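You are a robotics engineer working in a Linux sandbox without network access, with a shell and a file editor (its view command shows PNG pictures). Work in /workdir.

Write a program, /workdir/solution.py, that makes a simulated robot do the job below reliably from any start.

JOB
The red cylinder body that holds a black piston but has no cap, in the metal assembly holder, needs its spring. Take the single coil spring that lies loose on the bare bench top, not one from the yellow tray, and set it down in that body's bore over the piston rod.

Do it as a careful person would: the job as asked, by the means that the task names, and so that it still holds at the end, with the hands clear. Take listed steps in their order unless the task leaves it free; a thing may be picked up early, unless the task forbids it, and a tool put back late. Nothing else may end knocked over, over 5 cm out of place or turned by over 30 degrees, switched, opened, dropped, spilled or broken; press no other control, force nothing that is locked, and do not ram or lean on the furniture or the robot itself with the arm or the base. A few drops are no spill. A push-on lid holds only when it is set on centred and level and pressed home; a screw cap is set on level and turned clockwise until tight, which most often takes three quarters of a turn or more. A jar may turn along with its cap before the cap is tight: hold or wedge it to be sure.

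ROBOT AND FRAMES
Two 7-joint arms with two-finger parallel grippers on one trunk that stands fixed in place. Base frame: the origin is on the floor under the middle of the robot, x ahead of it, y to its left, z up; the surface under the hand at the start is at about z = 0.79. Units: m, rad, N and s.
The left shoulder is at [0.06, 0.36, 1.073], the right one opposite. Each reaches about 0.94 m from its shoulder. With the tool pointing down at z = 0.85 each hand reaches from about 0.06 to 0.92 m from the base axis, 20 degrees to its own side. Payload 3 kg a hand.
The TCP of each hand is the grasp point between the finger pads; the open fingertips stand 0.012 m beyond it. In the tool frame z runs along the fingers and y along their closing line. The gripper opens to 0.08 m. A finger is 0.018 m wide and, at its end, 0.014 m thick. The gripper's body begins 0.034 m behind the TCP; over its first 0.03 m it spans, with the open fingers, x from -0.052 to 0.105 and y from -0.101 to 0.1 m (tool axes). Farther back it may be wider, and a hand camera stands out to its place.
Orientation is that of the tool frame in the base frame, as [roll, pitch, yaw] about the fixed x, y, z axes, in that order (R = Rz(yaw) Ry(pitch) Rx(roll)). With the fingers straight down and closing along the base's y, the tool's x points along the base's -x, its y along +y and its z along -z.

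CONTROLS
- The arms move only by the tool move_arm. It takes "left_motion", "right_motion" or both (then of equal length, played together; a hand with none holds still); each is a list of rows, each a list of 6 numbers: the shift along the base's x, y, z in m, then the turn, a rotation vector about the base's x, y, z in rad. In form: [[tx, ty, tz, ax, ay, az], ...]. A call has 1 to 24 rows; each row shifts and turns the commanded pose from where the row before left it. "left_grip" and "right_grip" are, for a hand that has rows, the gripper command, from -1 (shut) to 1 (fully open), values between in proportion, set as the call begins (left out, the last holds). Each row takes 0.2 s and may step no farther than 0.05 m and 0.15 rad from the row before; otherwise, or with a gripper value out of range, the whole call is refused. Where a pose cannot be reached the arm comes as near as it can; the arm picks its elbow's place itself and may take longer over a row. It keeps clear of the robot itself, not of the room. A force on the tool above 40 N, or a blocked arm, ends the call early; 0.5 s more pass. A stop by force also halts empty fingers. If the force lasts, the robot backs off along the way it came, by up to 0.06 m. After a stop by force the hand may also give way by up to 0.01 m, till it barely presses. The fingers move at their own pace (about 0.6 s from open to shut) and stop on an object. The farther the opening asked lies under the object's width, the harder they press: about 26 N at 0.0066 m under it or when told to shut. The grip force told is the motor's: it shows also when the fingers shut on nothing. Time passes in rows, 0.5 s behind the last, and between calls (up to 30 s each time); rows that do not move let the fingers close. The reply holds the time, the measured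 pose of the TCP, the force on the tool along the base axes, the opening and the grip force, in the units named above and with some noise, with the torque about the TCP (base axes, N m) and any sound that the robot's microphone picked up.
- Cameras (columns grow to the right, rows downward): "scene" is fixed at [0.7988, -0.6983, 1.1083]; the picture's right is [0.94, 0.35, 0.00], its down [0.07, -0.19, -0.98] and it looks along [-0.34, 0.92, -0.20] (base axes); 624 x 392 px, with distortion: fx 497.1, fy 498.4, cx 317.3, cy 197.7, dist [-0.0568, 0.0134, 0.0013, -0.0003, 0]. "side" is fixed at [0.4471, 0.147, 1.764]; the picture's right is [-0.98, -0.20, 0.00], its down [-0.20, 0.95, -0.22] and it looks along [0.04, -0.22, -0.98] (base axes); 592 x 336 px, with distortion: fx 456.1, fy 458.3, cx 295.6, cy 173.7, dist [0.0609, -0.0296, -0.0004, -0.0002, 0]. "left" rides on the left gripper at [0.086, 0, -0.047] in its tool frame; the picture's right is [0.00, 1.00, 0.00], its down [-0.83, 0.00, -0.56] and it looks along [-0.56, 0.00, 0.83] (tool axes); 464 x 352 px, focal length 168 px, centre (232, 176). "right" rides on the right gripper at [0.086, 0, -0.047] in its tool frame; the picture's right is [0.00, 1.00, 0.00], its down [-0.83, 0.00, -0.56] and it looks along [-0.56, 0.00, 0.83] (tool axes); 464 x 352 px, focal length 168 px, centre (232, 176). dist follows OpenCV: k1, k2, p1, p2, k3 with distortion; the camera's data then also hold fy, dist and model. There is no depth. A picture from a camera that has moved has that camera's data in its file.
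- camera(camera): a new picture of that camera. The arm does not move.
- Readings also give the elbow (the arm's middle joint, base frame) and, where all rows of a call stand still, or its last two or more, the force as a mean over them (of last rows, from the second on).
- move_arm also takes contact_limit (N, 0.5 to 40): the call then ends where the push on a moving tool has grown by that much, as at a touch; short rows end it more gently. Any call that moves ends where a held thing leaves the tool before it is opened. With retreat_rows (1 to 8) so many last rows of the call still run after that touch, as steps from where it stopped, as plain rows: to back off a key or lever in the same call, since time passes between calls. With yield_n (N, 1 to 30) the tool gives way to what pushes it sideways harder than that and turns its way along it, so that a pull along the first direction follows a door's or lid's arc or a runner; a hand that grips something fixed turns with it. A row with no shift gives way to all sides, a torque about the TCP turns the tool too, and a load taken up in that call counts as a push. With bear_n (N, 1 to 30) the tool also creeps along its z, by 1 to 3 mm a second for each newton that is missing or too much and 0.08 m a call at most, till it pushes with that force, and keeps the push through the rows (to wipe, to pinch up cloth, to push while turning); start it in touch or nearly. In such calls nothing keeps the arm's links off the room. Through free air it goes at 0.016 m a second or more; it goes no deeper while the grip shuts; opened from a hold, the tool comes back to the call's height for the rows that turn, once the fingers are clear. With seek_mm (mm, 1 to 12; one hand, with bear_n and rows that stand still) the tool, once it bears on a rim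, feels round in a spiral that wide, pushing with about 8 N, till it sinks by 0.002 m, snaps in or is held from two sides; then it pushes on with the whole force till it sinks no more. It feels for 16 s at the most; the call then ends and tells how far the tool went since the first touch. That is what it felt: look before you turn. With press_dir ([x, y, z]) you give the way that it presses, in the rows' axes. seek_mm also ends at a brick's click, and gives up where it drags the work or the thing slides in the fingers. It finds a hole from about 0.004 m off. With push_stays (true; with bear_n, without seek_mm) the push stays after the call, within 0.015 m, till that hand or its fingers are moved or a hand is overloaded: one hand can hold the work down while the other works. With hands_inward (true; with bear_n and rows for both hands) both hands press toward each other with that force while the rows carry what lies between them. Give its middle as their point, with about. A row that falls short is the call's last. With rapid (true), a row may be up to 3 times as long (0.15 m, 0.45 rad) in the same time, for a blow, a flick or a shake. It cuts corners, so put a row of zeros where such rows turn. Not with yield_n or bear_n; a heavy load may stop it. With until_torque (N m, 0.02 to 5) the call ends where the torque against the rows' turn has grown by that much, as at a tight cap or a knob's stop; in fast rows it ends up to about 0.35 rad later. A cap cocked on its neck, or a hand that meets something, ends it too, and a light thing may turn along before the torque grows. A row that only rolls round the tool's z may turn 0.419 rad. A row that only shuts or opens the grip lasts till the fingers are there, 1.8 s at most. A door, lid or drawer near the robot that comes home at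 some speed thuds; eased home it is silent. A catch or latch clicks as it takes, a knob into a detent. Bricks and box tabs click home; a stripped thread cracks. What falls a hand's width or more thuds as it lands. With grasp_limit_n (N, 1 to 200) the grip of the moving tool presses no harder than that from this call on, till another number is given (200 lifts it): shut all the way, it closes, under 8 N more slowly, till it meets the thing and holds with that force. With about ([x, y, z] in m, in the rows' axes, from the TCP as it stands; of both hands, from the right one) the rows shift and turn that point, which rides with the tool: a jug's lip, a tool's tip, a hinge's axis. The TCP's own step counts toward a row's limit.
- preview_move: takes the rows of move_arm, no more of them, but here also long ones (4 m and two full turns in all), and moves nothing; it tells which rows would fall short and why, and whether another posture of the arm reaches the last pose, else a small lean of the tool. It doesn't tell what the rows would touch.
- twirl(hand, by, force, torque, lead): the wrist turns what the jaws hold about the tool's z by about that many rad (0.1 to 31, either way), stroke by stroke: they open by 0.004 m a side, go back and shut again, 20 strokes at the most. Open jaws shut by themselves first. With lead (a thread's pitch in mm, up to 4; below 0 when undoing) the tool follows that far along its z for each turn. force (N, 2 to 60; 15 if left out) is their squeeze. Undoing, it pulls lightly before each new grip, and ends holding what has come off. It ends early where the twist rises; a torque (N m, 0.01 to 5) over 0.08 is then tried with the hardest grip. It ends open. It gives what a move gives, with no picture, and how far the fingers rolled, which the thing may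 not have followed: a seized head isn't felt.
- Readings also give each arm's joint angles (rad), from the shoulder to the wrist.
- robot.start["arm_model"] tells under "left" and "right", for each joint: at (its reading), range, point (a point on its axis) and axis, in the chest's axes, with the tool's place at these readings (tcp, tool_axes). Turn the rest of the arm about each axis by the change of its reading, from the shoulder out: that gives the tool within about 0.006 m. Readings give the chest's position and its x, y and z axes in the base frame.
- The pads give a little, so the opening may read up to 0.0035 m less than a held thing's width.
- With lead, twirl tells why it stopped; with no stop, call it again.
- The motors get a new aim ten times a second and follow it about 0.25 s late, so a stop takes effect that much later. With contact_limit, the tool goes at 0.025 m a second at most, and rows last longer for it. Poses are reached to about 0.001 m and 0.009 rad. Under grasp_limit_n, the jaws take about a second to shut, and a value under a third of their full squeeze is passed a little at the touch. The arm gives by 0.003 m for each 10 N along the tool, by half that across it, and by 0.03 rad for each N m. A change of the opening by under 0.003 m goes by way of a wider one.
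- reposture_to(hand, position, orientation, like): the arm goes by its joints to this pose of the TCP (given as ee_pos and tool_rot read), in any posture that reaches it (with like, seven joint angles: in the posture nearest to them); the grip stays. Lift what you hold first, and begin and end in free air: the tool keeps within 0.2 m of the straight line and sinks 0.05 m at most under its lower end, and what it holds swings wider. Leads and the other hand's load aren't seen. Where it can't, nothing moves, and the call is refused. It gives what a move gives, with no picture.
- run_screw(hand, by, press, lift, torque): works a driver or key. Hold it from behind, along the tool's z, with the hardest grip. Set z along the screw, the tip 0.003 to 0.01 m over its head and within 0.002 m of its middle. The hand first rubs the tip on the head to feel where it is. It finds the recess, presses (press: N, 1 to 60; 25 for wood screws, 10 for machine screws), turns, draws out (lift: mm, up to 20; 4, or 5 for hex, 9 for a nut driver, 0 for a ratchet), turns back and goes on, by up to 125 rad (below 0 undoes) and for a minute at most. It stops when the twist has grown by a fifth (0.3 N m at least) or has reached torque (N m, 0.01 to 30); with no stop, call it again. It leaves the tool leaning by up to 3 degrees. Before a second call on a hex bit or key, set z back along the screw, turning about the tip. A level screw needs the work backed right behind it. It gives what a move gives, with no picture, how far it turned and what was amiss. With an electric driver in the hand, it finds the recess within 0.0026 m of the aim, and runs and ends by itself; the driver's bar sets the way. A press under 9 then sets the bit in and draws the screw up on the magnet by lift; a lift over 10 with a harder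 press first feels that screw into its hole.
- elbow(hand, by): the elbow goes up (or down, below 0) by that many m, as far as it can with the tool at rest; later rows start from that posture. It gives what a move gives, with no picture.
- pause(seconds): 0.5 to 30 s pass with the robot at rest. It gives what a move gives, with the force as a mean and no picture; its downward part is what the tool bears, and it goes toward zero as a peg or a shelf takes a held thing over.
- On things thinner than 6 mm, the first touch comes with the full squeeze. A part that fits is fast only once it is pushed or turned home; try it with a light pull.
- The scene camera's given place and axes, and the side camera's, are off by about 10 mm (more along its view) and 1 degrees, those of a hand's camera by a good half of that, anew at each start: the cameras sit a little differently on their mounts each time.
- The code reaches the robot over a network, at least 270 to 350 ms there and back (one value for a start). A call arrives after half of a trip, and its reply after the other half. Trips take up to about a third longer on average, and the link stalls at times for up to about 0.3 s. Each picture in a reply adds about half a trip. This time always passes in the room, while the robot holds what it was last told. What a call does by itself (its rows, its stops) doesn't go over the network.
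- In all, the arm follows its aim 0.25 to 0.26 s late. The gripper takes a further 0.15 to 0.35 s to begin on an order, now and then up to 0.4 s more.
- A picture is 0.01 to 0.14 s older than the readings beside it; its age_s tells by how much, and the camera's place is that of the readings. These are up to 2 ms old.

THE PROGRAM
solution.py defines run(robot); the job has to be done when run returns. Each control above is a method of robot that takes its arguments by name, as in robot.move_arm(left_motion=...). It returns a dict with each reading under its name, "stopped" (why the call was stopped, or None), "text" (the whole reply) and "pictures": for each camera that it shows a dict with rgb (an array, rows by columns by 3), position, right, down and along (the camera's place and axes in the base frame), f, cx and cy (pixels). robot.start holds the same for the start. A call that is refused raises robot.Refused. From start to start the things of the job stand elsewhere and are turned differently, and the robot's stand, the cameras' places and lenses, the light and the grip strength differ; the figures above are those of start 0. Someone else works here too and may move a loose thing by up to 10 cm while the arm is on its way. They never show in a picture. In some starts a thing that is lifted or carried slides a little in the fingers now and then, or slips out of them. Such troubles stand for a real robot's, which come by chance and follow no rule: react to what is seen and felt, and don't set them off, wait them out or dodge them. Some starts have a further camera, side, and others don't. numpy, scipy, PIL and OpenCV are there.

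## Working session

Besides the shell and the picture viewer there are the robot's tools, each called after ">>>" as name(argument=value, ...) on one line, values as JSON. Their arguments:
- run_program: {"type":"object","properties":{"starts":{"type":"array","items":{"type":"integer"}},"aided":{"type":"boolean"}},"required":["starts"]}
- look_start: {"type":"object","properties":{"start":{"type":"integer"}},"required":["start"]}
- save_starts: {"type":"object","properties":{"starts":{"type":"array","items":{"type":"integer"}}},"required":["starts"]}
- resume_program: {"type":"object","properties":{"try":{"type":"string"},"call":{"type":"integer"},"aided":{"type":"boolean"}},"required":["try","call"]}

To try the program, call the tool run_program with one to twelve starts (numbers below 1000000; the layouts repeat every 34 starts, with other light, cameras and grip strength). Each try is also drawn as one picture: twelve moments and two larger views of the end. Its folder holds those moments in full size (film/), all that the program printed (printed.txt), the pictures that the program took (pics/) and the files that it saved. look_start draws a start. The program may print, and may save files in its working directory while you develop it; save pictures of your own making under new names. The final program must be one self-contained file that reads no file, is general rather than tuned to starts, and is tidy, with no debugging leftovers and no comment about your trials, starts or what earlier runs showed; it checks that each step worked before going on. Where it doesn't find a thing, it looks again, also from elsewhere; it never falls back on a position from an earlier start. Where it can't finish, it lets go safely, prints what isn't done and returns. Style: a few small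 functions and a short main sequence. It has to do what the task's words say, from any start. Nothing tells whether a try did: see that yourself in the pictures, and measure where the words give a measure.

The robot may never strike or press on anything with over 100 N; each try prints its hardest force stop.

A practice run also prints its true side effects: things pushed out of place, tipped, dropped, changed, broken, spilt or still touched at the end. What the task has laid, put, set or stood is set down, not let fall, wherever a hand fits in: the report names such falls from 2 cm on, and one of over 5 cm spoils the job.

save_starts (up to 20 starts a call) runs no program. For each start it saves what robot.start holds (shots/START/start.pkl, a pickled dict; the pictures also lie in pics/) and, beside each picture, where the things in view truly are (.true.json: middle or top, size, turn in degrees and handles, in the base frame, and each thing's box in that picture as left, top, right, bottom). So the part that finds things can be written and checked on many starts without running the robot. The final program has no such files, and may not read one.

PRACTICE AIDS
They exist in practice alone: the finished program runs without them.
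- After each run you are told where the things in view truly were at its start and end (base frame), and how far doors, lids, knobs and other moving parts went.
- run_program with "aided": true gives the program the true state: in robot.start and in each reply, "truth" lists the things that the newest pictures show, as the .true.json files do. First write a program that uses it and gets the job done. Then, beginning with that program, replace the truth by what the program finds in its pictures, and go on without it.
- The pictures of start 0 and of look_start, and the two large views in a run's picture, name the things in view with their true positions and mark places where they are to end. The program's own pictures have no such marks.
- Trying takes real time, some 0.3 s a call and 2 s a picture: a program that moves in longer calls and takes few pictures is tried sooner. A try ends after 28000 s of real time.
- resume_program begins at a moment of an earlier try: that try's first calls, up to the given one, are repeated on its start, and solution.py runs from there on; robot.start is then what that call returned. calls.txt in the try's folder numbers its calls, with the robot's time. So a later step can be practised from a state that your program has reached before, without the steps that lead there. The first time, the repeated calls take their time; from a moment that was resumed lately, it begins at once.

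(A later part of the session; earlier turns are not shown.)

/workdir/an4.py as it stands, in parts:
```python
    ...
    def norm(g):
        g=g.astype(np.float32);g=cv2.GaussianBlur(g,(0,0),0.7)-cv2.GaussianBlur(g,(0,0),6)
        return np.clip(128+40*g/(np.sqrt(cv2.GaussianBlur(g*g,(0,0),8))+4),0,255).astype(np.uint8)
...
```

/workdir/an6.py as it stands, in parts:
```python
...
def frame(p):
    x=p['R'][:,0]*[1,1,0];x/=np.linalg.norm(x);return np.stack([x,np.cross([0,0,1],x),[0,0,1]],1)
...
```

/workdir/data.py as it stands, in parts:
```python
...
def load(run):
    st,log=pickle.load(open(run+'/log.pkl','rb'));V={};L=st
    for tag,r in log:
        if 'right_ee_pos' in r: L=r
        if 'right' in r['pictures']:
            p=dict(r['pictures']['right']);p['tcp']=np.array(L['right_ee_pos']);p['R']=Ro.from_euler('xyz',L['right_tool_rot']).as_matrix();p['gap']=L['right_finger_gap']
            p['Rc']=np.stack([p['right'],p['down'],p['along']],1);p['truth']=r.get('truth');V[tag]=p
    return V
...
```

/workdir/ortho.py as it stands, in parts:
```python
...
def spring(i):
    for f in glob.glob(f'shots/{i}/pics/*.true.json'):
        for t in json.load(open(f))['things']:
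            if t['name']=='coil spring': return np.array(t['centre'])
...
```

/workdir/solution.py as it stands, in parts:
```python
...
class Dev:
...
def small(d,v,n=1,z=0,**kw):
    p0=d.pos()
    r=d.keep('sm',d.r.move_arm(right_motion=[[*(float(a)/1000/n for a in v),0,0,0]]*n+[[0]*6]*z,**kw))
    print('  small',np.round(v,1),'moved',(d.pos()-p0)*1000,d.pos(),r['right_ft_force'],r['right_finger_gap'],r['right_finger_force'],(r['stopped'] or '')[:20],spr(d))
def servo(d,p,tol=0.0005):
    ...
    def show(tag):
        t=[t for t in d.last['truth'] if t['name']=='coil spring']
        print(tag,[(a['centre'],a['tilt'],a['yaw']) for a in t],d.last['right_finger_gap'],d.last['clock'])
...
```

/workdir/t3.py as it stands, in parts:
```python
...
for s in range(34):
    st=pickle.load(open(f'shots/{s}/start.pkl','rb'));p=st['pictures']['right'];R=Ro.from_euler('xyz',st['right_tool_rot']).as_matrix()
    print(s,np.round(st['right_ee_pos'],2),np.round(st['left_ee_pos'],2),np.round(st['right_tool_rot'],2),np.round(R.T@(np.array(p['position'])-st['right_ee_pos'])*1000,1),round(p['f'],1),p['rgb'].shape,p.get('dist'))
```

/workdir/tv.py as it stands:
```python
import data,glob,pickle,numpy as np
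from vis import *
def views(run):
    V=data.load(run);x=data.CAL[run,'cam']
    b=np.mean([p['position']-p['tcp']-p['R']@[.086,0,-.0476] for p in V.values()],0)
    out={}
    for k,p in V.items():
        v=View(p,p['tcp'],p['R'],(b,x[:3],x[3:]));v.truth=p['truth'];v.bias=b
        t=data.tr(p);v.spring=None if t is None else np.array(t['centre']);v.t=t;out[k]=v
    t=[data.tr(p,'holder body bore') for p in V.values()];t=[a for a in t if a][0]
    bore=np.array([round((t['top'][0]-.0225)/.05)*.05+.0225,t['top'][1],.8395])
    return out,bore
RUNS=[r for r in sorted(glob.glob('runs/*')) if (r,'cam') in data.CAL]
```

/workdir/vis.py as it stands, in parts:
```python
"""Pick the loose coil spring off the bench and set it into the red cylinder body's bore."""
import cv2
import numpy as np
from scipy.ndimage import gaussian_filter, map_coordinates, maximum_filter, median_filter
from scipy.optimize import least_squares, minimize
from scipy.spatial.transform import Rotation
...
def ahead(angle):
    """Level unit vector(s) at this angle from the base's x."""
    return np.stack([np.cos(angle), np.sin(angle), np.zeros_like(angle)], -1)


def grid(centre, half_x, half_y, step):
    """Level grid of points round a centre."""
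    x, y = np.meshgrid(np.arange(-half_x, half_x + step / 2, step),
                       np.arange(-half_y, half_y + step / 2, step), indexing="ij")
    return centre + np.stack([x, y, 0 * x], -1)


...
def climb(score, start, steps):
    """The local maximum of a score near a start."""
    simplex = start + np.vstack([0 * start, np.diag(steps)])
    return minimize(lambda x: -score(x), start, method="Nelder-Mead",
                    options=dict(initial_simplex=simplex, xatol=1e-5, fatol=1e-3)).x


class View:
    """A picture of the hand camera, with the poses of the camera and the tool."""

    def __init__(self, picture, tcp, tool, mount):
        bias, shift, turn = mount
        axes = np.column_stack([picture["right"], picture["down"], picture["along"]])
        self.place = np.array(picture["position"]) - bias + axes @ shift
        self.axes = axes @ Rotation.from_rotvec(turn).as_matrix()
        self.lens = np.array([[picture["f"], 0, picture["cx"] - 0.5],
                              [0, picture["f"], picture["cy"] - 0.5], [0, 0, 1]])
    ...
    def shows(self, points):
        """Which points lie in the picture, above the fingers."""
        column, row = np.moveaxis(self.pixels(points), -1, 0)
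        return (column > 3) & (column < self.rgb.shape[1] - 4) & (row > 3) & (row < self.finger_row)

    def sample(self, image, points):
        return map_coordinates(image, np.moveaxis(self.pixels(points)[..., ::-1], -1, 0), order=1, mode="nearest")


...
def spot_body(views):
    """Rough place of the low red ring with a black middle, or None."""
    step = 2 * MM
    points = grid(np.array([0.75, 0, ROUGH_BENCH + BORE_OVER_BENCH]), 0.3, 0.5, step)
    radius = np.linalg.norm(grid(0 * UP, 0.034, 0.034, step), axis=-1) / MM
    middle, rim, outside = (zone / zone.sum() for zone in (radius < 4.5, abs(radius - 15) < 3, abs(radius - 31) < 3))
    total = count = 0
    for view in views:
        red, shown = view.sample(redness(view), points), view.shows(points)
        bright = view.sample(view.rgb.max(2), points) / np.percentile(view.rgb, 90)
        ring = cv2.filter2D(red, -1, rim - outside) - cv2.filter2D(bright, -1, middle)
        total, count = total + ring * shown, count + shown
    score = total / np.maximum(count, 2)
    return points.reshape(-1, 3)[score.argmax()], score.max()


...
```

```bash
cd /workdir; cat > t9.py <<'E'
from t8 import *
def feat(v,c):
    pts=grid(c,.016,.016,.5*MM);P=v.sample(v.grey,pts);r=np.linalg.norm(pts-c,axis=-1)/MM
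    fine=abs(gaussian_filter(P,.8)-gaussian_filter(P,3))
    g=gaussian_filter(P,1,order=(1,0))+1j*gaussian_filter(P,1,order=(0,1));e=g**2/(abs(g)**2+.01**2)
    m=lambda z:fine[z].mean()*100
    t=e[r<10].mean()
    return np.array([m(r<5.5),m(abs(r-8)<1.5),m(r>13),m(r<5.5)/m(abs(r-8)<1.5),abs(t),np.degrees(np.angle(t)/2),(P[r>13].mean()-P[r<8].mean())*100])
for v in U+Ly:
    g=v.spring.copy();g[2]=.7983
    print(v.name,feat(v,g),feat(v,g+[.002,.002,0])[3:6])
for run in RUNS:
    V,bore=views(run);st,log=pickle.load(open(run+'/log.pkl','rb'));L=None;p0=None
    for tag,r in log:
        if 'right_ee_pos' in r: L=r
        t=[t for t in r.get('truth',[]) if t['name']=='coil spring']
        if tag=='grip': break
        if t and r['pictures']:
            c=np.array(t[0]['centre'])
            if p0 is not None and np.linalg.norm(c-p0)>.001: print(run[5:],tag,L['clock'],round(tprev,1),((c-p0)*1000),'dist',np.linalg.norm(L['right_ee_pos']-p0).round(3),'prev',dprev.round(3))
            p0=c;dprev=np.linalg.norm(L['right_ee_pos']-c);tprev=L['clock']
E
python t9.py
```

```text
008_start21u18 [  1.4    4.29   2.09   0.33   0.06 -46.4  -20.99] [  0.78   0.04 -62.53]
008_start21u12 [ 2.29  4.93  0.56  0.46  0.01 -9.78 25.58] [  0.96   0.04 -37.86]
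008_start21u11_0 [ 1.98  4.63  0.62  0.43  0.02 69.34 27.55] [  0.92   0.01 -10.04]
008_start21v18 [  1.47   2.79   0.5    0.53   0.07 -77.41  18.85] [  0.67   0.12 -71.09]
008_start21v13 [  2.01   4.06   0.56   0.49   0.1  -36.97  22.78] [  0.64   0.08 -40.44]
008_start21v12 [  2.35   4.75   0.61   0.5    0.05 -38.8   26.81] [  0.73   0.02 -36.94]
008_start25u18 [ 1.92  4.14  0.56  0.46  0.01  8.71 19.86] [ 0.64  0.03 -6.19]
008_start25u13 [  2.05   5.86   0.65   0.35   0.03 -75.49  23.65] [ 0.71  0.02 71.92]
008_start25u12 [ 2.12  7.61  0.76  0.28  0.01 35.71 25.16] [ 0.87  0.02 14.67]
008_start25u11_0 [ 2.19  7.03  0.8   0.31  0.08 -0.41 25.51] [  0.97   0.06 -11.08]
008_start25v18 [  1.85   4.68   0.58   0.4    0.06 -88.43  22.55] [  0.56   0.07 -75.66]
008_start25v13 [  2.16   6.22   0.66   0.35   0.08 -81.17  25.31] [  0.56   0.04 -70.31]
008_start25v12 [ 2.45  7.8   0.75  0.31  0.02 62.91 26.11] [ 0.63  0.01 42.85]
008_start3u18 [ 2.82  6.7   0.67  0.42  0.06 37.05 22.4 ] [ 1.16  0.07 42.33]
008_start3u13 [ 2.49  6.84  0.76  0.36  0.09 56.28 27.39] [ 0.99  0.08 51.49]
008_start3u12 [ 2.83  8.24  0.84  0.34  0.06  8.55 29.95] [0.98 0.06 4.69]
008_start3u11_0 [ 3.32  8.5   0.77  0.39  0.06 45.27 27.12] [ 1.07  0.05 44.3 ]
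008_start3v18 [ 2.66  5.87  0.84  0.45  0.03 42.92 22.16] [ 1.07  0.05 57.36]
008_start3v13 [ 2.81  7.51  0.92  0.37  0.1  38.72 30.02] [ 0.98  0.08 42.56]
008_start3v12 [ 3.14  7.37  0.87  0.43  0.03 29.69 30.74] [ 1.11  0.02 47.22]
008_start21l18 [ 3.09  2.5   0.42  1.23  0.08 89.41 22.27] [  1.6    0.1  -89.49]
008_start21l13 [ 3.91  3.81  0.58  1.03  0.25 74.46 25.66] [ 1.33  0.23 74.68]
008_start21l12 [ 4.94  4.82  0.62  1.03  0.2  78.52 26.77] [ 1.12  0.17 81.64]
008_start21m13 [ 5.16  4.04  0.64  1.28  0.25 87.55 25.32] [ 1.34  0.27 89.2 ]
008_start25l18 [ 5.06  4.09  0.59  1.24  0.23 82.37 24.32] [ 1.58  0.18 82.05]
008_start25l13 [ 5.53  5.28  0.71  1.05  0.32 84.17 25.09] [ 1.27  0.28 82.94]
008_start25l12 [ 6.15  4.76  0.77  1.29  0.25 77.18 26.77] [ 1.58  0.23 78.72]
008_start25m13 [ 5.33  5.8   0.7   0.92  0.29 89.51 28.03] [ 1.12  0.27 88.86]
008_start3l18 [10.99  5.53  0.79  1.99  0.36 82.11 26.23] [ 2.78  0.31 81.18]
008_start3l13 [ 8.94  6.44  0.97  1.39  0.3  83.04 31.58] [ 2.29  0.3  83.82]
008_start3l12 [ 9.92  6.06  0.99  1.64  0.31 82.79 31.25] [ 2.26  0.32 83.06]
008_start3m13 [ 7.93  7.05  0.88  1.13  0.41 84.86 30.14] [ 1.84  0.4  84.95]
006_start21 s86_0 27.0 25.0 [63. 32.  1.] dist 0.061 prev 0.154
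006_start21 s86_1 30.7 27.0 [ 2.  2. -1.] dist 0.061 prev 0.092
006_start25 s86_0 25.1 23.2 [-44.  29.   0.] dist 0.062 prev 0.151
007_start31 s86_0 25.6 23.8 [-34.  57.   0.] dist 0.063 prev 0.152
007_start31 s86_1 27.2 25.6 [-14.  23.   0.] dist 0.062 prev 0.092
008_start21 u13 38.2 35.8 [ 33. -86.   0.] dist 0.071 prev 0.11
```

```bash
cd /workdir; cat > sol.py <<'E'
"""Pick the loose coil spring off the bench and set it into the red cylinder body's bore.

The right hand does the whole job and finds everything with its own camera.
Lengths are in metres and angles in radians, in the base frame.
"""
from collections import namedtuple
from itertools import cycle, islice

import cv2
import numpy as np
from numpy import radians
from numpy.linalg import norm
from scipy.ndimage import gaussian_filter, map_coordinates, maximum_filter, median_filter
from scipy.optimize import least_squares, minimize
from scipy.spatial.transform import Rotation

MM = 0.001
UP = np.array([0.0, 0.0, 1.0])

# The parts.
SPRING_RADIUS, SPRING_HALF = 8.1 * MM, 8.3 * MM
BORE_WALL_RADIUS, BORE_OVER_BENCH = 10.8 * MM, 49.5 * MM
ROUGH_BENCH = 0.79

# The station, measured from the bench point under the bore.
BARE_LOW, BARE_HIGH = np.array([-0.540, -0.440]), np.array([-0.281, 0.249])
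DUCT_X, CONVEYOR_Y = -0.266, 0.31
CLEAR_SPOT = np.array([-0.39, 0.0, 0.0])
TRAVEL_HEIGHT = 0.15

# The hand. A heading is the tool's x seen from above; a lean lifts its camera side.
SHOULDER = np.array([0.06, -0.36, 1.073])
LEFT_PARK = np.array([0.35, 0.5, 1.2])
FORWARD, LEAN = radians(360), radians(28)
SIDEWAYS, LEAN_LOW, LEAN_HIGH = radians(270), radians(-20), radians(42)
OPEN, AJAR, NARROW, SHUT = 1.0, -0.1, -0.3, -1.0
GRIP_FORCE, TOUCH_FORCE = 20, 3
UPRIGHT_GRIP, LYING_GRIP = 22 * MM, 17 * MM
CLOSE_LOOK = 0.125

# Tool places, with heading and lean in degrees, from which the station is first seen.
OVERVIEWS = [((0.55, -0.15, 1.10), 180, 15), ((0.55, -0.12, 1.10), 225, 40), ((0.58, -0.12, 1.08), 270, 10),
             ((0.60, -0.12, 1.08), 315, 40), ((0.62, -0.10, 1.06), 360, 10), ((0.50, -0.08, 1.06), 360, 28),
             ((0.67, -0.08, 1.04), 360, 28)]
MORE_OVERVIEWS = [((0.62, 0.05, 1.12), 360, 35), ((0.65, -0.25, 1.14), 340, 25), ((0.60, -0.10, 1.16), 300, 35)]
# Camera places in the station's measures, with heading and lean, from which the bench is searched.
BENCH_VIEWS = [((-0.36, -0.06, 0.28), 360, 10), ((-0.36, -0.06, 0.28), 360, 10),
               ((-0.31, -0.22, 0.24), 180, 28), ((-0.31, 0.08, 0.24), 180, 28)]
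# Steps along and across the heading, in mm, with which the spring feels for the bore.
FEELERS = [(0, 0), (1.6, 0), (-1.6, 0), (0, 1.6), (0, -1.6), (3.2, 0), (-3.2, 0),
           (2, 2), (-2, 2), (2, -2), (-2, -2), (4.8, 0), (-4.8, 0)]

Spring = namedtuple("Spring", "centre axis")  # axis: the heading of a lying spring, None if it stands


class Setback(Exception):
    """A step did not work; the job can be taken up again."""


class Unfinished(Exception):
    """The job cannot be finished."""


# ---------------------------------------------------------------- geometry

def ahead(angle):
    """Level unit vector(s) at this angle from the base's x."""
    return np.stack([np.cos(angle), np.sin(angle), np.zeros_like(angle)], -1)


def bearing(point):
    """The heading that points away from the shoulder at this place."""
    return FORWARD + np.arctan2(point[1] - SHOULDER[1], point[0] - SHOULDER[0])


def attitude(heading, lean):
    """The tool's axes, as columns."""
    x = np.cos(lean) * ahead(heading) + np.sin(lean) * UP
    z = np.sin(lean) * ahead(heading) - np.cos(lean) * UP
    return np.column_stack([x, np.cross(z, x), z])


def at_height(point, z):
    return np.array([point[0], point[1], z])


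def grid(centre, half_x, half_y, step):
    """Level grid of points round a centre."""
    x, y = np.meshgrid(np.arange(-half_x, half_x + step / 2, step),
                       np.arange(-half_y, half_y + step / 2, step), indexing="ij")
    return centre + np.stack([x, y, 0 * x], -1)


def best_place(score, trials):
    """The point with the highest score, refined from the best of the trial points."""
    trials = np.reshape(trials, (-1, 3))
    start = trials[score(trials).argmax()]
    free = np.eye(3)[np.ptp(trials, axis=0) > 0]
    simplex = np.vstack([np.zeros(len(free)), np.eye(len(free))]) * 0.5 * MM
    found = minimize(lambda step: -score(start + step @ free), simplex[0], method="Nelder-Mead",
                     options=dict(initial_simplex=simplex, xatol=0.02 * MM, fatol=1e-3))
    return start + found.x @ free


# ---------------------------------------------------------------- the camera

class View:
    """A picture of the hand camera, with the poses of the camera and the tool."""

    def __init__(self, picture, tcp, tool):
        self.place = np.array(picture["position"])
        self.axes = np.column_stack([picture["right"], picture["down"], picture["along"]])
        self.lens = np.array([[picture["f"], 0, picture["cx"] - 0.5],
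                              [0, picture["f"], picture["cy"] - 0.5], [0, 0, 1]])
        self.tcp, self.tool = tcp, tool
        self.rgb = np.asarray(picture["rgb"], np.float32)
        self.grey = np.log(self.rgb.mean(2) + 12)

    def corrected(self, mount):
        bias, shift, turn = mount
        self.place = self.place - bias + self.axes @ shift
        self.axes = self.axes @ Rotation.from_rotvec(turn).as_matrix()
        return self

    def pixels(self, points):
        seen = (points - self.place) @ self.axes @ self.lens.T
        return seen[..., :2] / np.maximum(seen[..., 2:], 1e-6)

    def finger_row(self):
        return self.pixels(self.tcp + self.tool @ [0.013, 0, 0.016])[1]

    def shows(self, points):
        """Which points lie in the picture, above the fingers."""
        column, row = np.moveaxis(self.pixels(points), -1, 0)
        return (column > 3) & (column < self.rgb.shape[1] - 4) & (row > 3) & (row < self.finger_row())

    def sample(self, image, points):
        return map_coordinates(image, np.moveaxis(self.pixels(points)[..., ::-1], -1, 0), order=1, mode="nearest")

    def rings(self, image, centres, radii):
        """The image along level circles round the centres: [radius, ..., angle]."""
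        spokes = ahead(np.linspace(0, 2 * np.pi, 48, endpoint=False))
        return np.array([self.sample(image, centres[..., None, :] + radius * spokes) for radius in radii])


def matched_rays(first, second):
    """Rays, in each camera's own axes, to spots of the station that both views show."""
    def from_level(view):
        return view.lens @ view.axes.T @ np.c_[np.eye(3)[:, :2], (ROUGH_BENCH + 0.02) * UP - view.place]

    def warped(image):
        return cv2.warpPerspective(image, across, image.shape[::-1], flags=cv2.INTER_CUBIC | cv2.WARP_INVERSE_MAP)

    def detail(grey):
        band = gaussian_filter(grey, 0.7) - gaussian_filter(grey, 6)
        return np.clip(128 + 40 * band / (np.sqrt(gaussian_filter(band ** 2, 8)) + 4), 0, 255).astype(np.uint8)

    across = from_level(second) @ np.linalg.inv(from_level(first))
    free = np.zeros(first.grey.shape, np.uint8)
    free[8:int(first.finger_row()) - 12, 8:-8] = 255
    one, two = first.rgb.mean(2), warped(second.rgb.mean(2))
    here = cv2.goodFeaturesToTrack(one, 400, 0.01, 5, mask=free * (warped(free) > 250))
    if here is None:
        return np.zeros((2, 0, 3))
    one, two, flow = detail(one), detail(two), dict(winSize=(11, 11), maxLevel=2)
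    there, found, error = cv2.calcOpticalFlowPyrLK(one, two, here, None, **flow)
    back, found_back, _ = cv2.calcOpticalFlowPyrLK(two, one, there, None, **flow)
    good = ((found & found_back) > 0) & (error < 14) & (norm(back - here, axis=2) < 0.3)
    pixels = np.array([here[good], cv2.perspectiveTransform(there, across)[good]])
    return np.insert(pixels, 2, 1, axis=2) @ np.linalg.inv(first.lens).T


def fit_mount(views):
    """How the camera truly sits on the hand, from the rays that must meet; None if they do not."""
    pairs = [(one, two, *matched_rays(one, two)) for k, one in enumerate(views) for two in views[k + 1:k + 4]]

    def misses(x):
        turn, pixels = Rotation.from_rotvec(x[3:]).as_matrix(), []
        for one, two, a, b in pairs:
            a, b = a @ (one.axes @ turn).T, b @ (two.axes @ turn).T
            base = two.place - one.place + (two.axes - one.axes) @ x[:3]
            slopes = np.c_[np.cross(base, b) @ one.axes[:, :2], np.cross(base, a) @ two.axes[:, :2]]
            pixels.append(one.lens[0, 0] * (a * np.cross(base, b)).sum(1) / norm(slopes, axis=1))
        return np.concatenate(pixels)

    x = np.zeros(6)
    if len(misses(x)) < 200:
        return None
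    for scale in (2, 0.25):
        x = least_squares(misses, x, loss="cauchy", f_scale=scale, x_scale=MM).x
    bias = np.linalg.lstsq(np.vstack([np.c_[np.eye(3), view.tool] for view in views]),
                           np.concatenate([view.place - view.tcp for view in views]), rcond=None)[0][:3]
    return (bias, x[:3], x[3:]) if np.median(abs(misses(x))) < 0.5 else None


# ---------------------------------------------------------------- seeing the body

def spot_body(views):
    """Rough place of the low red ring with a black middle, or None."""
    points = grid(np.array([0.75, 0, ROUGH_BENCH + BORE_OVER_BENCH]), 0.3, 0.5, 2 * MM)
    radius = norm(grid(0 * UP, 0.034, 0.034, 2 * MM), axis=-1) / MM
    middle, rim, outside = (zone / zone.sum() for zone in (radius < 4.5, abs(radius - 15) < 3, abs(radius - 31) < 3))
    total = count = 0
    for view in views:
        redness = np.clip(2.5 * (view.rgb[..., 0] - view.rgb[..., 1:].max(2)) / (view.rgb[..., 0] + 30), 0, 1)
        brightness = view.rgb.max(2) / np.percentile(view.rgb, 90)
        ring = (cv2.filter2D(view.sample(redness, points), -1, rim - outside)
                - cv2.filter2D(view.sample(brightness, points), -1, middle))
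        total, count = total + ring * view.shows(points), count + view.shows(points)
    score = total / np.maximum(count, 2)
    return points.reshape(-1, 3)[score.argmax()] if score.max() > 0.5 else None


def fit_bore(views, rough):
    """Middle of the bore's mouth, from the bright top of its wall in close views, or None."""
    reds = [np.log(view.rgb[..., 0] + 12) for view in views]

    def score(centres):
        inner, wall, outer = np.concatenate([view.rings(red, centres, BORE_WALL_RADIUS + np.array([-2, 0, 2]) * MM)
                                             for view, red in zip(views, reds)], -1)
        return np.tanh(4 * (wall - np.maximum(inner, outer))).mean(-1)

    bore = best_place(score, [grid(rough + z * MM * UP, 8 * MM, 8 * MM, MM) for z in range(-8, 9, 2)])
    return bore if score(bore) > 0.3 else None


def steel_seen(view, bore):
    """How much bare steel shows inside the bore and on the red top round it."""
    steel = view.rgb[..., 1] - 0.4 * view.rgb[..., 0]
    scale = view.rings(view.rgb[..., 0], bore + 2.5 * MM * UP, [18.5 * MM]).mean()
    inside = view.rings(steel / scale, bore, np.arange(6, 9.6, 0.5) * MM).max(0)
    round_it = view.rings(steel / scale, bore, np.arange(11.5, 16.1, 0.5) * MM).max(0)
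    return np.median(inside), np.percentile(round_it, 90)


# ---------------------------------------------------------------- seeing the spring

def without_lines(plan, step):
    """A plan of the bench less its even shading and its long edges and seams."""
    length = 2 * round(0.022 / step) + 1
    along, across = plan - median_filter(plan, (1, length)), plan - median_filter(plan, (length, 1))
    return np.where(abs(along) < abs(across), along, across)


def blobs(view, origin, points, step):
    """Places among the grid points where something spring-sized lies, the likeliest first."""
    local = (points - origin)[..., :2]
    beyond = np.maximum(BARE_LOW - local, local - BARE_HIGH).max(-1)
    marks = np.sqrt(np.minimum(abs(without_lines(view.sample(view.grey, points), step)), 0.25))
    score = gaussian_filter(marks, 5 * MM / step) - gaussian_filter(marks, 15 * MM / step)
    peaks = (score == maximum_filter(score, round(16 * MM / step))) & (beyond < 12 * MM) & (score > 0.05)
    return points[peaks][np.argsort(-(score * np.where(beyond > 0, 0.4, 1))[peaks])]


def read_spring(view, origin, guess):
    """The spring near a guess, seen from straight above, or None."""
    def ring_score(centres):
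        inner, wire, outer, far = view.rings(view.grey, centres, SPRING_RADIUS + np.array([-1, 0, 1, 2]) * 2.6 * MM)
        ridge = np.maximum(wire - np.maximum(inner, outer), np.minimum(inner, outer) - wire)
        return (np.tanh(10 * ridge) + np.tanh(10 * abs(wire - outer)) - np.tanh(10 * abs(outer - far))).mean(-1)

    step = 0.6 * MM
    points = grid(guess, 0.045, 0.045, step)
    near = [blob for blob in blobs(view, origin, points, step) if norm(blob - guess) < 0.025]
    if not near:
        return None
    blob = near[0]
    ring = best_place(ring_score, grid(blob, 6 * MM, 6 * MM, 0.5 * MM))
    plan = without_lines(view.sample(view.grey, points), step)
    fine = abs(gaussian_filter(plan, 0.7) - gaussian_filter(plan, 2.5))
    radius = norm(points - ring, axis=-1)
    filled = fine[radius < 5.5 * MM].mean() / fine[abs(radius - SPRING_RADIUS) < 1.5 * MM].mean()
    slope = gaussian_filter(plan, 0.8, order=(1, 0)) + 1j * gaussian_filter(plan, 0.8, order=(0, 1))
    stripes = (slope ** 2 / (abs(slope) ** 2 + 0.012 ** 2))[norm(points - blob, axis=-1) < 10 * MM].mean()
    NOTE("read", ring=ring, blob=blob, score=ring_score(ring), filled=filled, stripes=abs(stripes))
    if filled / 0.75 + abs(stripes) / 0.14 > 2:
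        return Spring(blob, np.angle(stripes) / 2)
    return Spring(ring, None) if ring_score(ring) > 0.2 else None


# ---------------------------------------------------------------- the hand

class Hand:
    """The right hand: its readings, its moves and its camera."""

    def __init__(self, robot):
        self.robot = robot
        self.note(robot.start)
        self.heading, self.lean = np.arctan2(self.tool[1, 0], self.tool[0, 0]) % FORWARD, 0.0
        self.mount, self.camera_seat = np.zeros((3, 3)), None

    def note(self, reply):
        self.tcp = np.array(reply["right_ee_pos"])
        self.tool = Rotation.from_euler("xyz", reply["right_tool_rot"]).as_matrix()
        self.holds = 13 * MM < reply["right_finger_gap"] < 20 * MM

    def play(self, rows, **options):
        """Run rows; False if they were stopped."""
        for first in range(0, len(rows), 24):
            reply = self.robot.move_arm(right_motion=np.asarray(rows[first:first + 24], float).tolist(), **options)
            self.note(reply)
            if reply["stopped"]:
                return False
        return True

    def move(self, point, heading=None, lean=None, step=0.04, **options):
        """Go straight to a pose; False if the move was stopped."""
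        start = np.array([self.heading, self.lean])
        goal = np.array([self.heading if heading is None else heading, self.lean if lean is None else lean])
        count = int(np.ceil(max(1, norm(point - self.tcp) / step, norm(goal - start) / 0.13)))
        tools = [self.tool] + [attitude(*angles) for angles in np.linspace(start, goal, count + 1)[1:]]
        turns = [Rotation.from_matrix(new @ old.T).as_rotvec() for old, new in zip(tools, tools[1:])]
        done = self.play([[*(point - self.tcp) / count, *turn] for turn in turns], **options)
        heading = np.arctan2(self.tool[1, 0], self.tool[0, 0])
        way = np.linspace(start[0], goal[0], count + 1)
        near = goal[0] if done else way[np.cos(way - heading).argmax()]
        self.heading = near + np.angle(np.exp(1j * (heading - near)))
        self.lean = np.arcsin(self.tool[2, 0])
        return done

    def go(self, point, heading=None, lean=None, **options):
        """Move through free air, and make sure of getting there."""
        if not self.move(point, heading, lean, **options) or norm(point - self.tcp) > 0.015:
            raise Setback("the hand did not get where it was sent, or the spring left it on the way")

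    def travel(self, point, heading, lean, height):
        """Go to a pose by way of a safe height, unless it is close by."""
        if norm((point - self.tcp)[:2]) > 0.03 or abs(heading - self.heading) + abs(lean - self.lean) > 0.3:
            if self.tcp[2] < height - 0.01:
                self.go(at_height(self.tcp, height))
            self.go(at_height(point, max(height, point[2])), heading, lean)
        if norm(point - self.tcp) > 5 * MM:
            self.go(point, heading, lean)

    def lower(self, point, tolerance):
        """Sink to a point in short steps, keeping right over it; False at a touch on the way."""
        for tries_left in range(20, -1, -1):
            miss = point - self.tcp
            if miss[2] > -0.7 * MM:
                break
            on_line = norm(miss[:2]) < tolerance or tries_left < 6
            sink = max(miss[2], -6 * MM) if on_line else 0
            if not self.play([[*0.35 * miss[:2], sink / 2, 0, 0, 0]] * 2, contact_limit=TOUCH_FORCE):
                return False
        return True

    def grip(self, opening):
        self.play([[0] * 6], right_grip=opening, grasp_limit_n=GRIP_FORCE)

    def look(self):
        picture = self.robot.camera(camera="right")["pictures"]["right"]
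        return View(picture, self.tcp, self.tool).corrected(self.mount)

    def look_from(self, place, heading, lean, height):
        """Bring the camera to a place and take a picture."""
        self.travel(place - attitude(heading, lean) @ self.camera_seat, heading, lean, height)
        return self.look()


# ---------------------------------------------------------------- the job

def park_left(robot):
    step = (LEFT_PARK - robot.start["left_ee_pos"]) / 16
    reply = robot.move_arm(left_motion=[[*step.tolist(), 0, 0, 0]] * 16)
    if norm(LEFT_PARK - reply["left_ee_pos"]) > 0.1:
        raise Unfinished("the left hand could not be taken out of the way")


def find_body(hand):
    """Look round the station, learn the camera's seat on the hand, and find the red body roughly."""
    views = []
    for poses in (OVERVIEWS, MORE_OVERVIEWS, OVERVIEWS[::-1]):
        for point, heading, lean in poses:
            hand.go(np.array(point), radians(heading), radians(lean))
            views.append(hand.look())
        mount = fit_mount(views)
        if mount is None:
            continue
        fixed = [copy(view).corrected(mount) for view in views]
        body = spot_body(fixed)
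        if body is not None:
            hand.mount = mount
            hand.camera_seat = np.mean([(view.place - view.tcp) @ view.tool for view in fixed], 0)
            return body
    raise Unfinished("the red body with the black piston was not found")


def bore_views(hand, bore):
    """Pictures of the body from before it, from above and from beyond it."""
    heading, height = bearing(bore), bore[2] - BORE_OVER_BENCH + TRAVEL_HEIGHT
    hand.look_from(bore + 0.19 * UP - 0.04 * ahead(heading), heading, LEAN, height)
    return [hand.look_from(bore + 0.14 * UP + shift * ahead(heading), heading, LEAN, 0) for shift in (-0.04, 0, 0.04)]


def measure_bore(hand, rough):
    for nudge in (0, 0.008, -0.008):
        bore = fit_bore(bore_views(hand, rough + [0, nudge, 0]), rough)
        if bore is not None:
            return bore
    raise Unfinished("the body's bore could not be made out")


def is_seated(hand, bore):
    """Whether a ring of steel lies in the bore, with none standing over or on the body."""
    inside, round_it = np.transpose([steel_seen(view, bore) for view in bore_views(hand, bore)])
    NOTE("seated", inside=inside, round_it=round_it)
    return inside.min() > 0.08 and round_it.max() < 0.12


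def finger_reach(heading):
    """How far the open fingers stand out from the grasp point toward the cable duct."""
    return 14 * MM * abs(np.cos(heading)) + 32 * MM * abs(np.sin(heading))


def pick_heading(centre, origin, headings):
    """Of these headings, the one that the arm reaches well and that keeps the hand off the station."""
    x, y = (centre - origin)[:2]
    wrist = centre - 0.175 * ahead(headings)
    faults = [0.33 - norm((wrist - SHOULDER)[:, :2], axis=1), 0.2 - wrist[:, 0], 0.1 * (headings - bearing(centre)),
              x + 0.1 * abs(np.sin(headings)) - DUCT_X, 3 * (x + finger_reach(headings) - DUCT_X),
              y + 0.1 * abs(np.cos(headings)) - CONVEYOR_Y]
    return headings[(np.maximum(faults, 0).sum(0) + 0.003 * abs(headings - FORWARD)).argmin()]


def inspect(hand, origin, guess):
    """Look straight down on a place until the spring is seen at rest there, or None."""
    heading = pick_heading(guess, origin, radians(np.arange(210, 431, 5)))
    before = None
    for _ in range(6):
        view = hand.look_from(guess + CLOSE_LOOK * UP, heading, LEAN, origin[2] + TRAVEL_HEIGHT)
        spring = read_spring(view, origin, guess)
        if spring is None:
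            return None
        if before and (spring.axis is None) == (before.axis is None) and norm(spring.centre - before.centre) < 2 * MM:
            return spring._replace(centre=(spring.centre + before.centre) / 2)
        before = spring if norm((spring.centre - view.place)[:2]) < 6 * MM else None
        guess = spring.centre
        hand.play([[0] * 6])
    return None


def find_spring(hand, origin):
    """Search the bare bench from several sides and check each likely place from close by."""
    middle = origin + [*(BARE_LOW + BARE_HIGH) / 2, SPRING_HALF]
    points, empty = grid(middle, *(BARE_HIGH - BARE_LOW) / 2 + 0.03, 1.5 * MM), []
    for place, heading, lean in islice(cycle(BENCH_VIEWS), 8):
        view = hand.look_from(origin + place, radians(heading), radians(lean), origin[2] + TRAVEL_HEIGHT)
        for guess in blobs(view, origin, points, 1.5 * MM):
            if view.shows(guess) and all(norm(guess - spot) > 0.012 for spot in empty):
                spring = inspect(hand, origin, guess)
                if spring:
                    return spring
                empty.append(guess)
                break
    return None


def pick_up(hand, origin, centre, heading, lean, grip_height):
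    """Take the spring from the bench; gives its foot's place in the tool's axes."""
    setback = np.clip(centre[0] + finger_reach(heading) + 2 * MM - origin[0] - DUCT_X, 0, 6 * MM)
    grasp = at_height(centre, origin[2] + grip_height) - [setback, 0, 0]
    hand.grip(AJAR)
    hand.travel(at_height(grasp, origin[2] + 0.042), heading, lean, origin[2] + TRAVEL_HEIGHT)
    if not hand.lower(grasp, 1.2 * MM):
        raise Setback("the fingers touched something on the way down to the spring")
    hand.grip(SHUT)
    if not hand.holds:
        raise Setback("the fingers did not catch the spring")
    return (at_height(centre, origin[2]) - hand.tcp) @ hand.tool * [1, 0, 1]


def put_down(hand, origin, heading, lean):
    """Set the held spring on the clear middle of the bench and let go."""
    spot = origin + CLEAR_SPOT
    hand.travel(spot + 0.035 * UP, heading, lean, origin[2] + TRAVEL_HEIGHT)
    hand.move(spot + 0.016 * UP, step=2 * MM, contact_limit=2)
    hand.grip(AJAR)
    hand.go(hand.tcp + 0.04 * UP)


def stand_up(hand, origin, spring):
    """Lay a lying spring out in the clear, or, once it is there, tip it onto its end."""
    off_x, off_y = abs(spring.centre - origin - CLEAR_SPOT)[:2]
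    if off_x < 0.025 and off_y < 0.05 and abs(np.sin(spring.axis - SIDEWAYS)) < 0.4:
        heading = SIDEWAYS + np.arctan(np.tan(spring.axis - SIDEWAYS))
        pick_up(hand, origin, spring.centre + 4 * MM * ahead(heading), heading, LEAN_LOW, LYING_GRIP)
        put_down(hand, origin, SIDEWAYS, LEAN_HIGH)
    else:
        heading = pick_heading(spring.centre, origin, spring.axis + radians([270, 360, 450]))
        pick_up(hand, origin, spring.centre, heading, LEAN, LYING_GRIP)
        put_down(hand, origin, SIDEWAYS if abs(np.cos(heading - spring.axis)) > 0.5 else FORWARD, LEAN)


def set_in_bore(hand, bore, foot):
    """Carry the spring over the bore, feel it in and let go."""
    heading = bearing(bore)
    mouth = bore - attitude(heading, LEAN) @ foot
    hand.travel(mouth + 12 * MM * UP, heading, LEAN, bore[2] - BORE_OVER_BENCH + TRAVEL_HEIGHT)
    for along, across in FEELERS:
        aim = mouth + (along * ahead(heading) + across * ahead(heading + np.pi / 2)) * MM
        hand.lower(aim - 3.5 * MM * UP, 0.6 * MM)
        NOTE("feel", step=(along, across), depth=(mouth - hand.tcp) * 1000)
        if not hand.holds:
            raise Setback("the spring left the fingers")
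        if hand.tcp[2] < mouth[2] - 1.5 * MM:
            hand.grip(NARROW)
            hand.go(hand.tcp + 0.03 * UP, step=0.01)
            return
        hand.go(hand.tcp + 3 * MM * UP)
    raise Setback("the spring did not go into the bore")


def free_hand(hand, origin):
    """Put down whatever is held, open the fingers and lift the hand clear."""
    if hand.holds:
        try:
            put_down(hand, origin, SIDEWAYS, LEAN)
        except Setback as setback:
            print("While putting the spring down:", setback)
    hand.move(at_height(hand.tcp, max(hand.tcp[2], origin[2] + TRAVEL_HEIGHT)))
    if not hand.holds:
        hand.grip(OPEN)


def fit_spring(hand, bore):
    origin = bore - BORE_OVER_BENCH * UP
    for _ in range(10):
        try:
            spring = find_spring(hand, origin)
            if spring and spring.axis is not None:
                stand_up(hand, origin, spring)
            else:
                if spring:
                    heading = pick_heading(spring.centre, origin, radians(np.arange(210, 431, 5)))
                    set_in_bore(hand, bore, pick_up(hand, origin, spring.centre, heading, LEAN, UPRIGHT_GRIP))
                if is_seated(hand, bore):
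                    return
                if not spring:
                    raise Unfinished("the spring is neither on the bare bench nor in the bore")
        except Setback as setback:
            print("Trying again:", setback)
        finally:
            free_hand(hand, origin)
    raise Unfinished("the spring could not be brought into the bore")


def run(robot):
    hand = Hand(robot)
    try:
        park_left(robot)
        bore = measure_bore(hand, find_body(hand))
        fit_spring(hand, bore)
        print("Done: the spring sits in the bore, over the piston rod.")
    except (Setback, Unfinished, robot.Refused) as reason:
        print("Not done: the spring is not set in the bore, because", reason)
E
sed -i 's/^from collections import namedtuple/&\nfrom copy import copy/' sol.py
cat > devlog.py <<'E'


import pickle,sys
np.set_printoptions(precision=4,suppress=True,linewidth=200)
LOG=[]
def NOTE(tag,**kw):
    LOG.append(('note',tag,kw))
class Tap:
    def __init__(s,r): s.r=r;s.start=r.start;s.Refused=r.Refused;s.last=r.start
    def __getattr__(s,n):
        def f(**kw):
            r=getattr(s.r,n)(**kw);s.last={**s.last,**r};fr=sys._getframe(1);st=[]
            while fr and fr.f_code.co_name!='run': st.append(fr.f_code.co_name);fr=fr.f_back
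            LOG.append((n,'/'.join(st[::-1]),kw,r));return r
        return f
_run=run;_fm=fit_mount;_fb=fit_bore
def fit_mount(v):
    m=_fm(v);NOTE('mount',m=m);return m
def fit_bore(v,r):
    m=_fb(v,r);NOTE('bore',m=m);return m
def run(robot):
    t=Tap(robot)
    try: _run(t)
    finally: pickle.dump((robot.start,LOG),open('log2.pkl','wb'))
E
cat sol.py devlog.py > solution.py; python -c "import solution"
```

```text
(no output)
```

>>> run_program(starts=[0,21], aided=true)

```text
start 0: the program ran to its end; ended at 89 s after 66 calls; force stops 0; side effects: none; picture: runs/009_start0/film.png
truly, at the start (base frame, m): coil spring middle [0.421, 0.099, 0.798], turned 52.0 degrees; holder body bore top [0.772, -0.095, 0.82], turned -90.0 degrees; wide-bore cylinder body middle [0.631, 0.268, 0.972], turned 10.0 degrees; workpiece pallet middle [0.685, 0.3, 0.947], turned -90.0 degrees; fallen cylinder cap middle [0.666, -0.162, 0.795], turned -70.0 degrees; workpiece pallet middle [0.858, 0.3, 0.947], turned -90.0 degrees; wide-bore cylinder body middle [0.772, -0.095, 0.829], turned -75.0 degrees; wide piston middle [0.772, -0.095, 0.831], turned -90.0 degrees; spring shuttle middle [0.805, -0.314, 0.81], slid to 0.0 (shut 0.0, open 0.069); left clamp knob middle [0.863, 0.193, 0.805], turned to 0.0 degrees (shut 0.0, open 90.0); right clamp knob middle [0.87, 0.142, 0.805], turned to 0.0 degrees (shut 0.0, open 90.0); cap feed button middle [0.54, -0.595, 0.84], slid to -0.0 (shut 0.0, open 0.004); belt switch middle [0.603, -0.595, 0.849], turned to 0.0 degrees (shut -50.0, open 50.0)
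truly, at the end (base frame, m): coil spring middle [0.773, -0.094, 0.832], turned 74.0 degrees; holder body bore top [0.772, -0.095, 0.82], turned -90.0 degrees; wide-bore cylinder body middle [0.772, -0.095, 0.829], turned -75.0 degrees; wide piston middle [0.772, -0.095, 0.831], turned -90.0 degrees; fallen cylinder cap middle [0.666, -0.162, 0.795], turned -70.0 degrees; spring shuttle middle [0.805, -0.314, 0.81], slid to 0.0 (shut 0.0, open 0.069); right clamp knob middle [0.87, 0.142, 0.805], turned to 0.0 degrees (shut 0.0, open 90.0); cylinder cap middle [0.973, -0.353, 0.914], turned -154.0 degrees; cylinder cap middle [0.973, -0.353, 0.904], turned 169.0 degrees; cylinder cap middle [0.973, -0.353, 0.894], turned 132.0 degrees; cylinder cap middle [0.973, -0.353, 0.884], turned 95.0 degrees; left clamp knob middle [0.863, 0.193, 0.805], turned to 0.0 degrees (shut 0.0, open 90.0); wide-bore cylinder body middle [0.631, 0.268, 0.972], turned 10.0 degrees; cap pusher middle [0.973, -0.425, 0.835], slid to 0.0 (shut 0.0, open 0.07); wide piston middle [1.118, -0.241, 0.82], turned -90.0 degrees; workpiece pallet middle [0.685, 0.3, 0.947], turned -90.0 degrees
truly, parts that move: spring shuttle slides from 0 (shut) to 69 (open) mm: 0 at the start, 0 to 0 on the way, 0 at the end; left clamp knob turns from 0 (shut) to 90 (open) degrees: 0 at the start, 0 to 0 on the way, 0 at the end; right clamp knob turns from 0 (shut) to 90 (open) degrees: 0 at the start, 0 to 0 on the way, 0 at the end; cap feed button slides from 0 (shut) to 4 (open) mm: -0 at the start, -0 to -0 on the way, -0 at the end; belt switch turns from -50 (shut) to 50 (open) degrees: 0 at the start, 0 to 0 on the way, 0 at the end; cap pusher slides from 0 (shut) to 70 (open) mm: 0 at the start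, 0 to 0 on the way, 0 at the end
Done: the spring sits in the bore, over the piston rod.

start 21: the program ran to its end; ended at 114 s after 86 calls; force stops 1, the hardest at 40 N; side effects: none; picture: runs/009_start21/film.png
truly, at the start (base frame, m): coil spring middle [0.289, 0.033, 0.798], turned -70.0 degrees; holder body bore top [0.822, -0.045, 0.82], turned -90.0 degrees; wide-bore cylinder body middle [0.681, 0.318, 0.972], turned 10.0 degrees; workpiece pallet middle [0.735, 0.35, 0.947], turned -90.0 degrees; fallen cylinder cap middle [0.716, -0.112, 0.795], turned -70.0 degrees; wide-bore cylinder body middle [0.822, -0.045, 0.829], turned -75.0 degrees; wide piston middle [0.822, -0.045, 0.831], turned -90.0 degrees; spring shuttle middle [0.855, -0.264, 0.81], slid to 0.0 (shut 0.0, open 0.069)
truly, at the end (base frame, m): coil spring middle [0.823, -0.045, 0.832], turned 10.0 degrees; holder body bore top [0.822, -0.045, 0.82], turned -90.0 degrees; wide-bore cylinder body middle [0.822, -0.045, 0.829], turned -75.0 degrees; wide piston middle [0.822, -0.045, 0.831], turned -90.0 degrees; fallen cylinder cap middle [0.716, -0.112, 0.795], turned -70.0 degrees; spring shuttle middle [0.855, -0.264, 0.81], slid to 0.0 (shut 0.0, open 0.069); right clamp knob middle [0.92, 0.192, 0.805], turned to 0.0 degrees (shut 0.0, open 90.0); cylinder cap middle [1.023, -0.304, 0.914], turned -154.0 degrees; cylinder cap middle [1.023, -0.303, 0.904], turned 169.0 degrees; cylinder cap middle [1.023, -0.304, 0.894], turned 132.0 degrees; cylinder cap middle [1.023, -0.303, 0.884], turned 95.0 degrees; left clamp knob middle [0.913, 0.243, 0.805], turned to 0.0 degrees (shut 0.0, open 90.0); wide-bore cylinder body middle [0.681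, 0.318, 0.972], turned 10.0 degrees; cap pusher middle [1.023, -0.375, 0.835], slid to 0.0 (shut 0.0, open 0.07); workpiece pallet middle [0.735, 0.35, 0.947], turned -90.0 degrees; workpiece pallet middle [0.908, 0.35, 0.947], turned -90.0 degrees
truly, parts that move: spring shuttle slides from 0 (shut) to 69 (open) mm: 0 at the start, 0 to 0 on the way, 0 at the end; right clamp knob turns from 0 (shut) to 90 (open) degrees: 0 at the start, 0 to 0 on the way, 0 at the end; left clamp knob turns from 0 (shut) to 90 (open) degrees: 0 at the start, 0 to 0 on the way, 0 at the end; cap pusher slides from 0 (shut) to 70 (open) mm: 0 at the start, 0 to 0 on the way, 0 at the end; cap feed button slides from 0 (shut) to 4 (open) mm: -0 at the start, -0 to -0 on the way, -0 at the end; belt switch turns from -50 (shut) to 50 (open) degrees: 0 at the start, 0 to 0 on the way, 0 at the end
Trying again: the hand did not get where it was sent, or the spring left it on the way
Done: the spring sits in the bore, over the piston rod.
```

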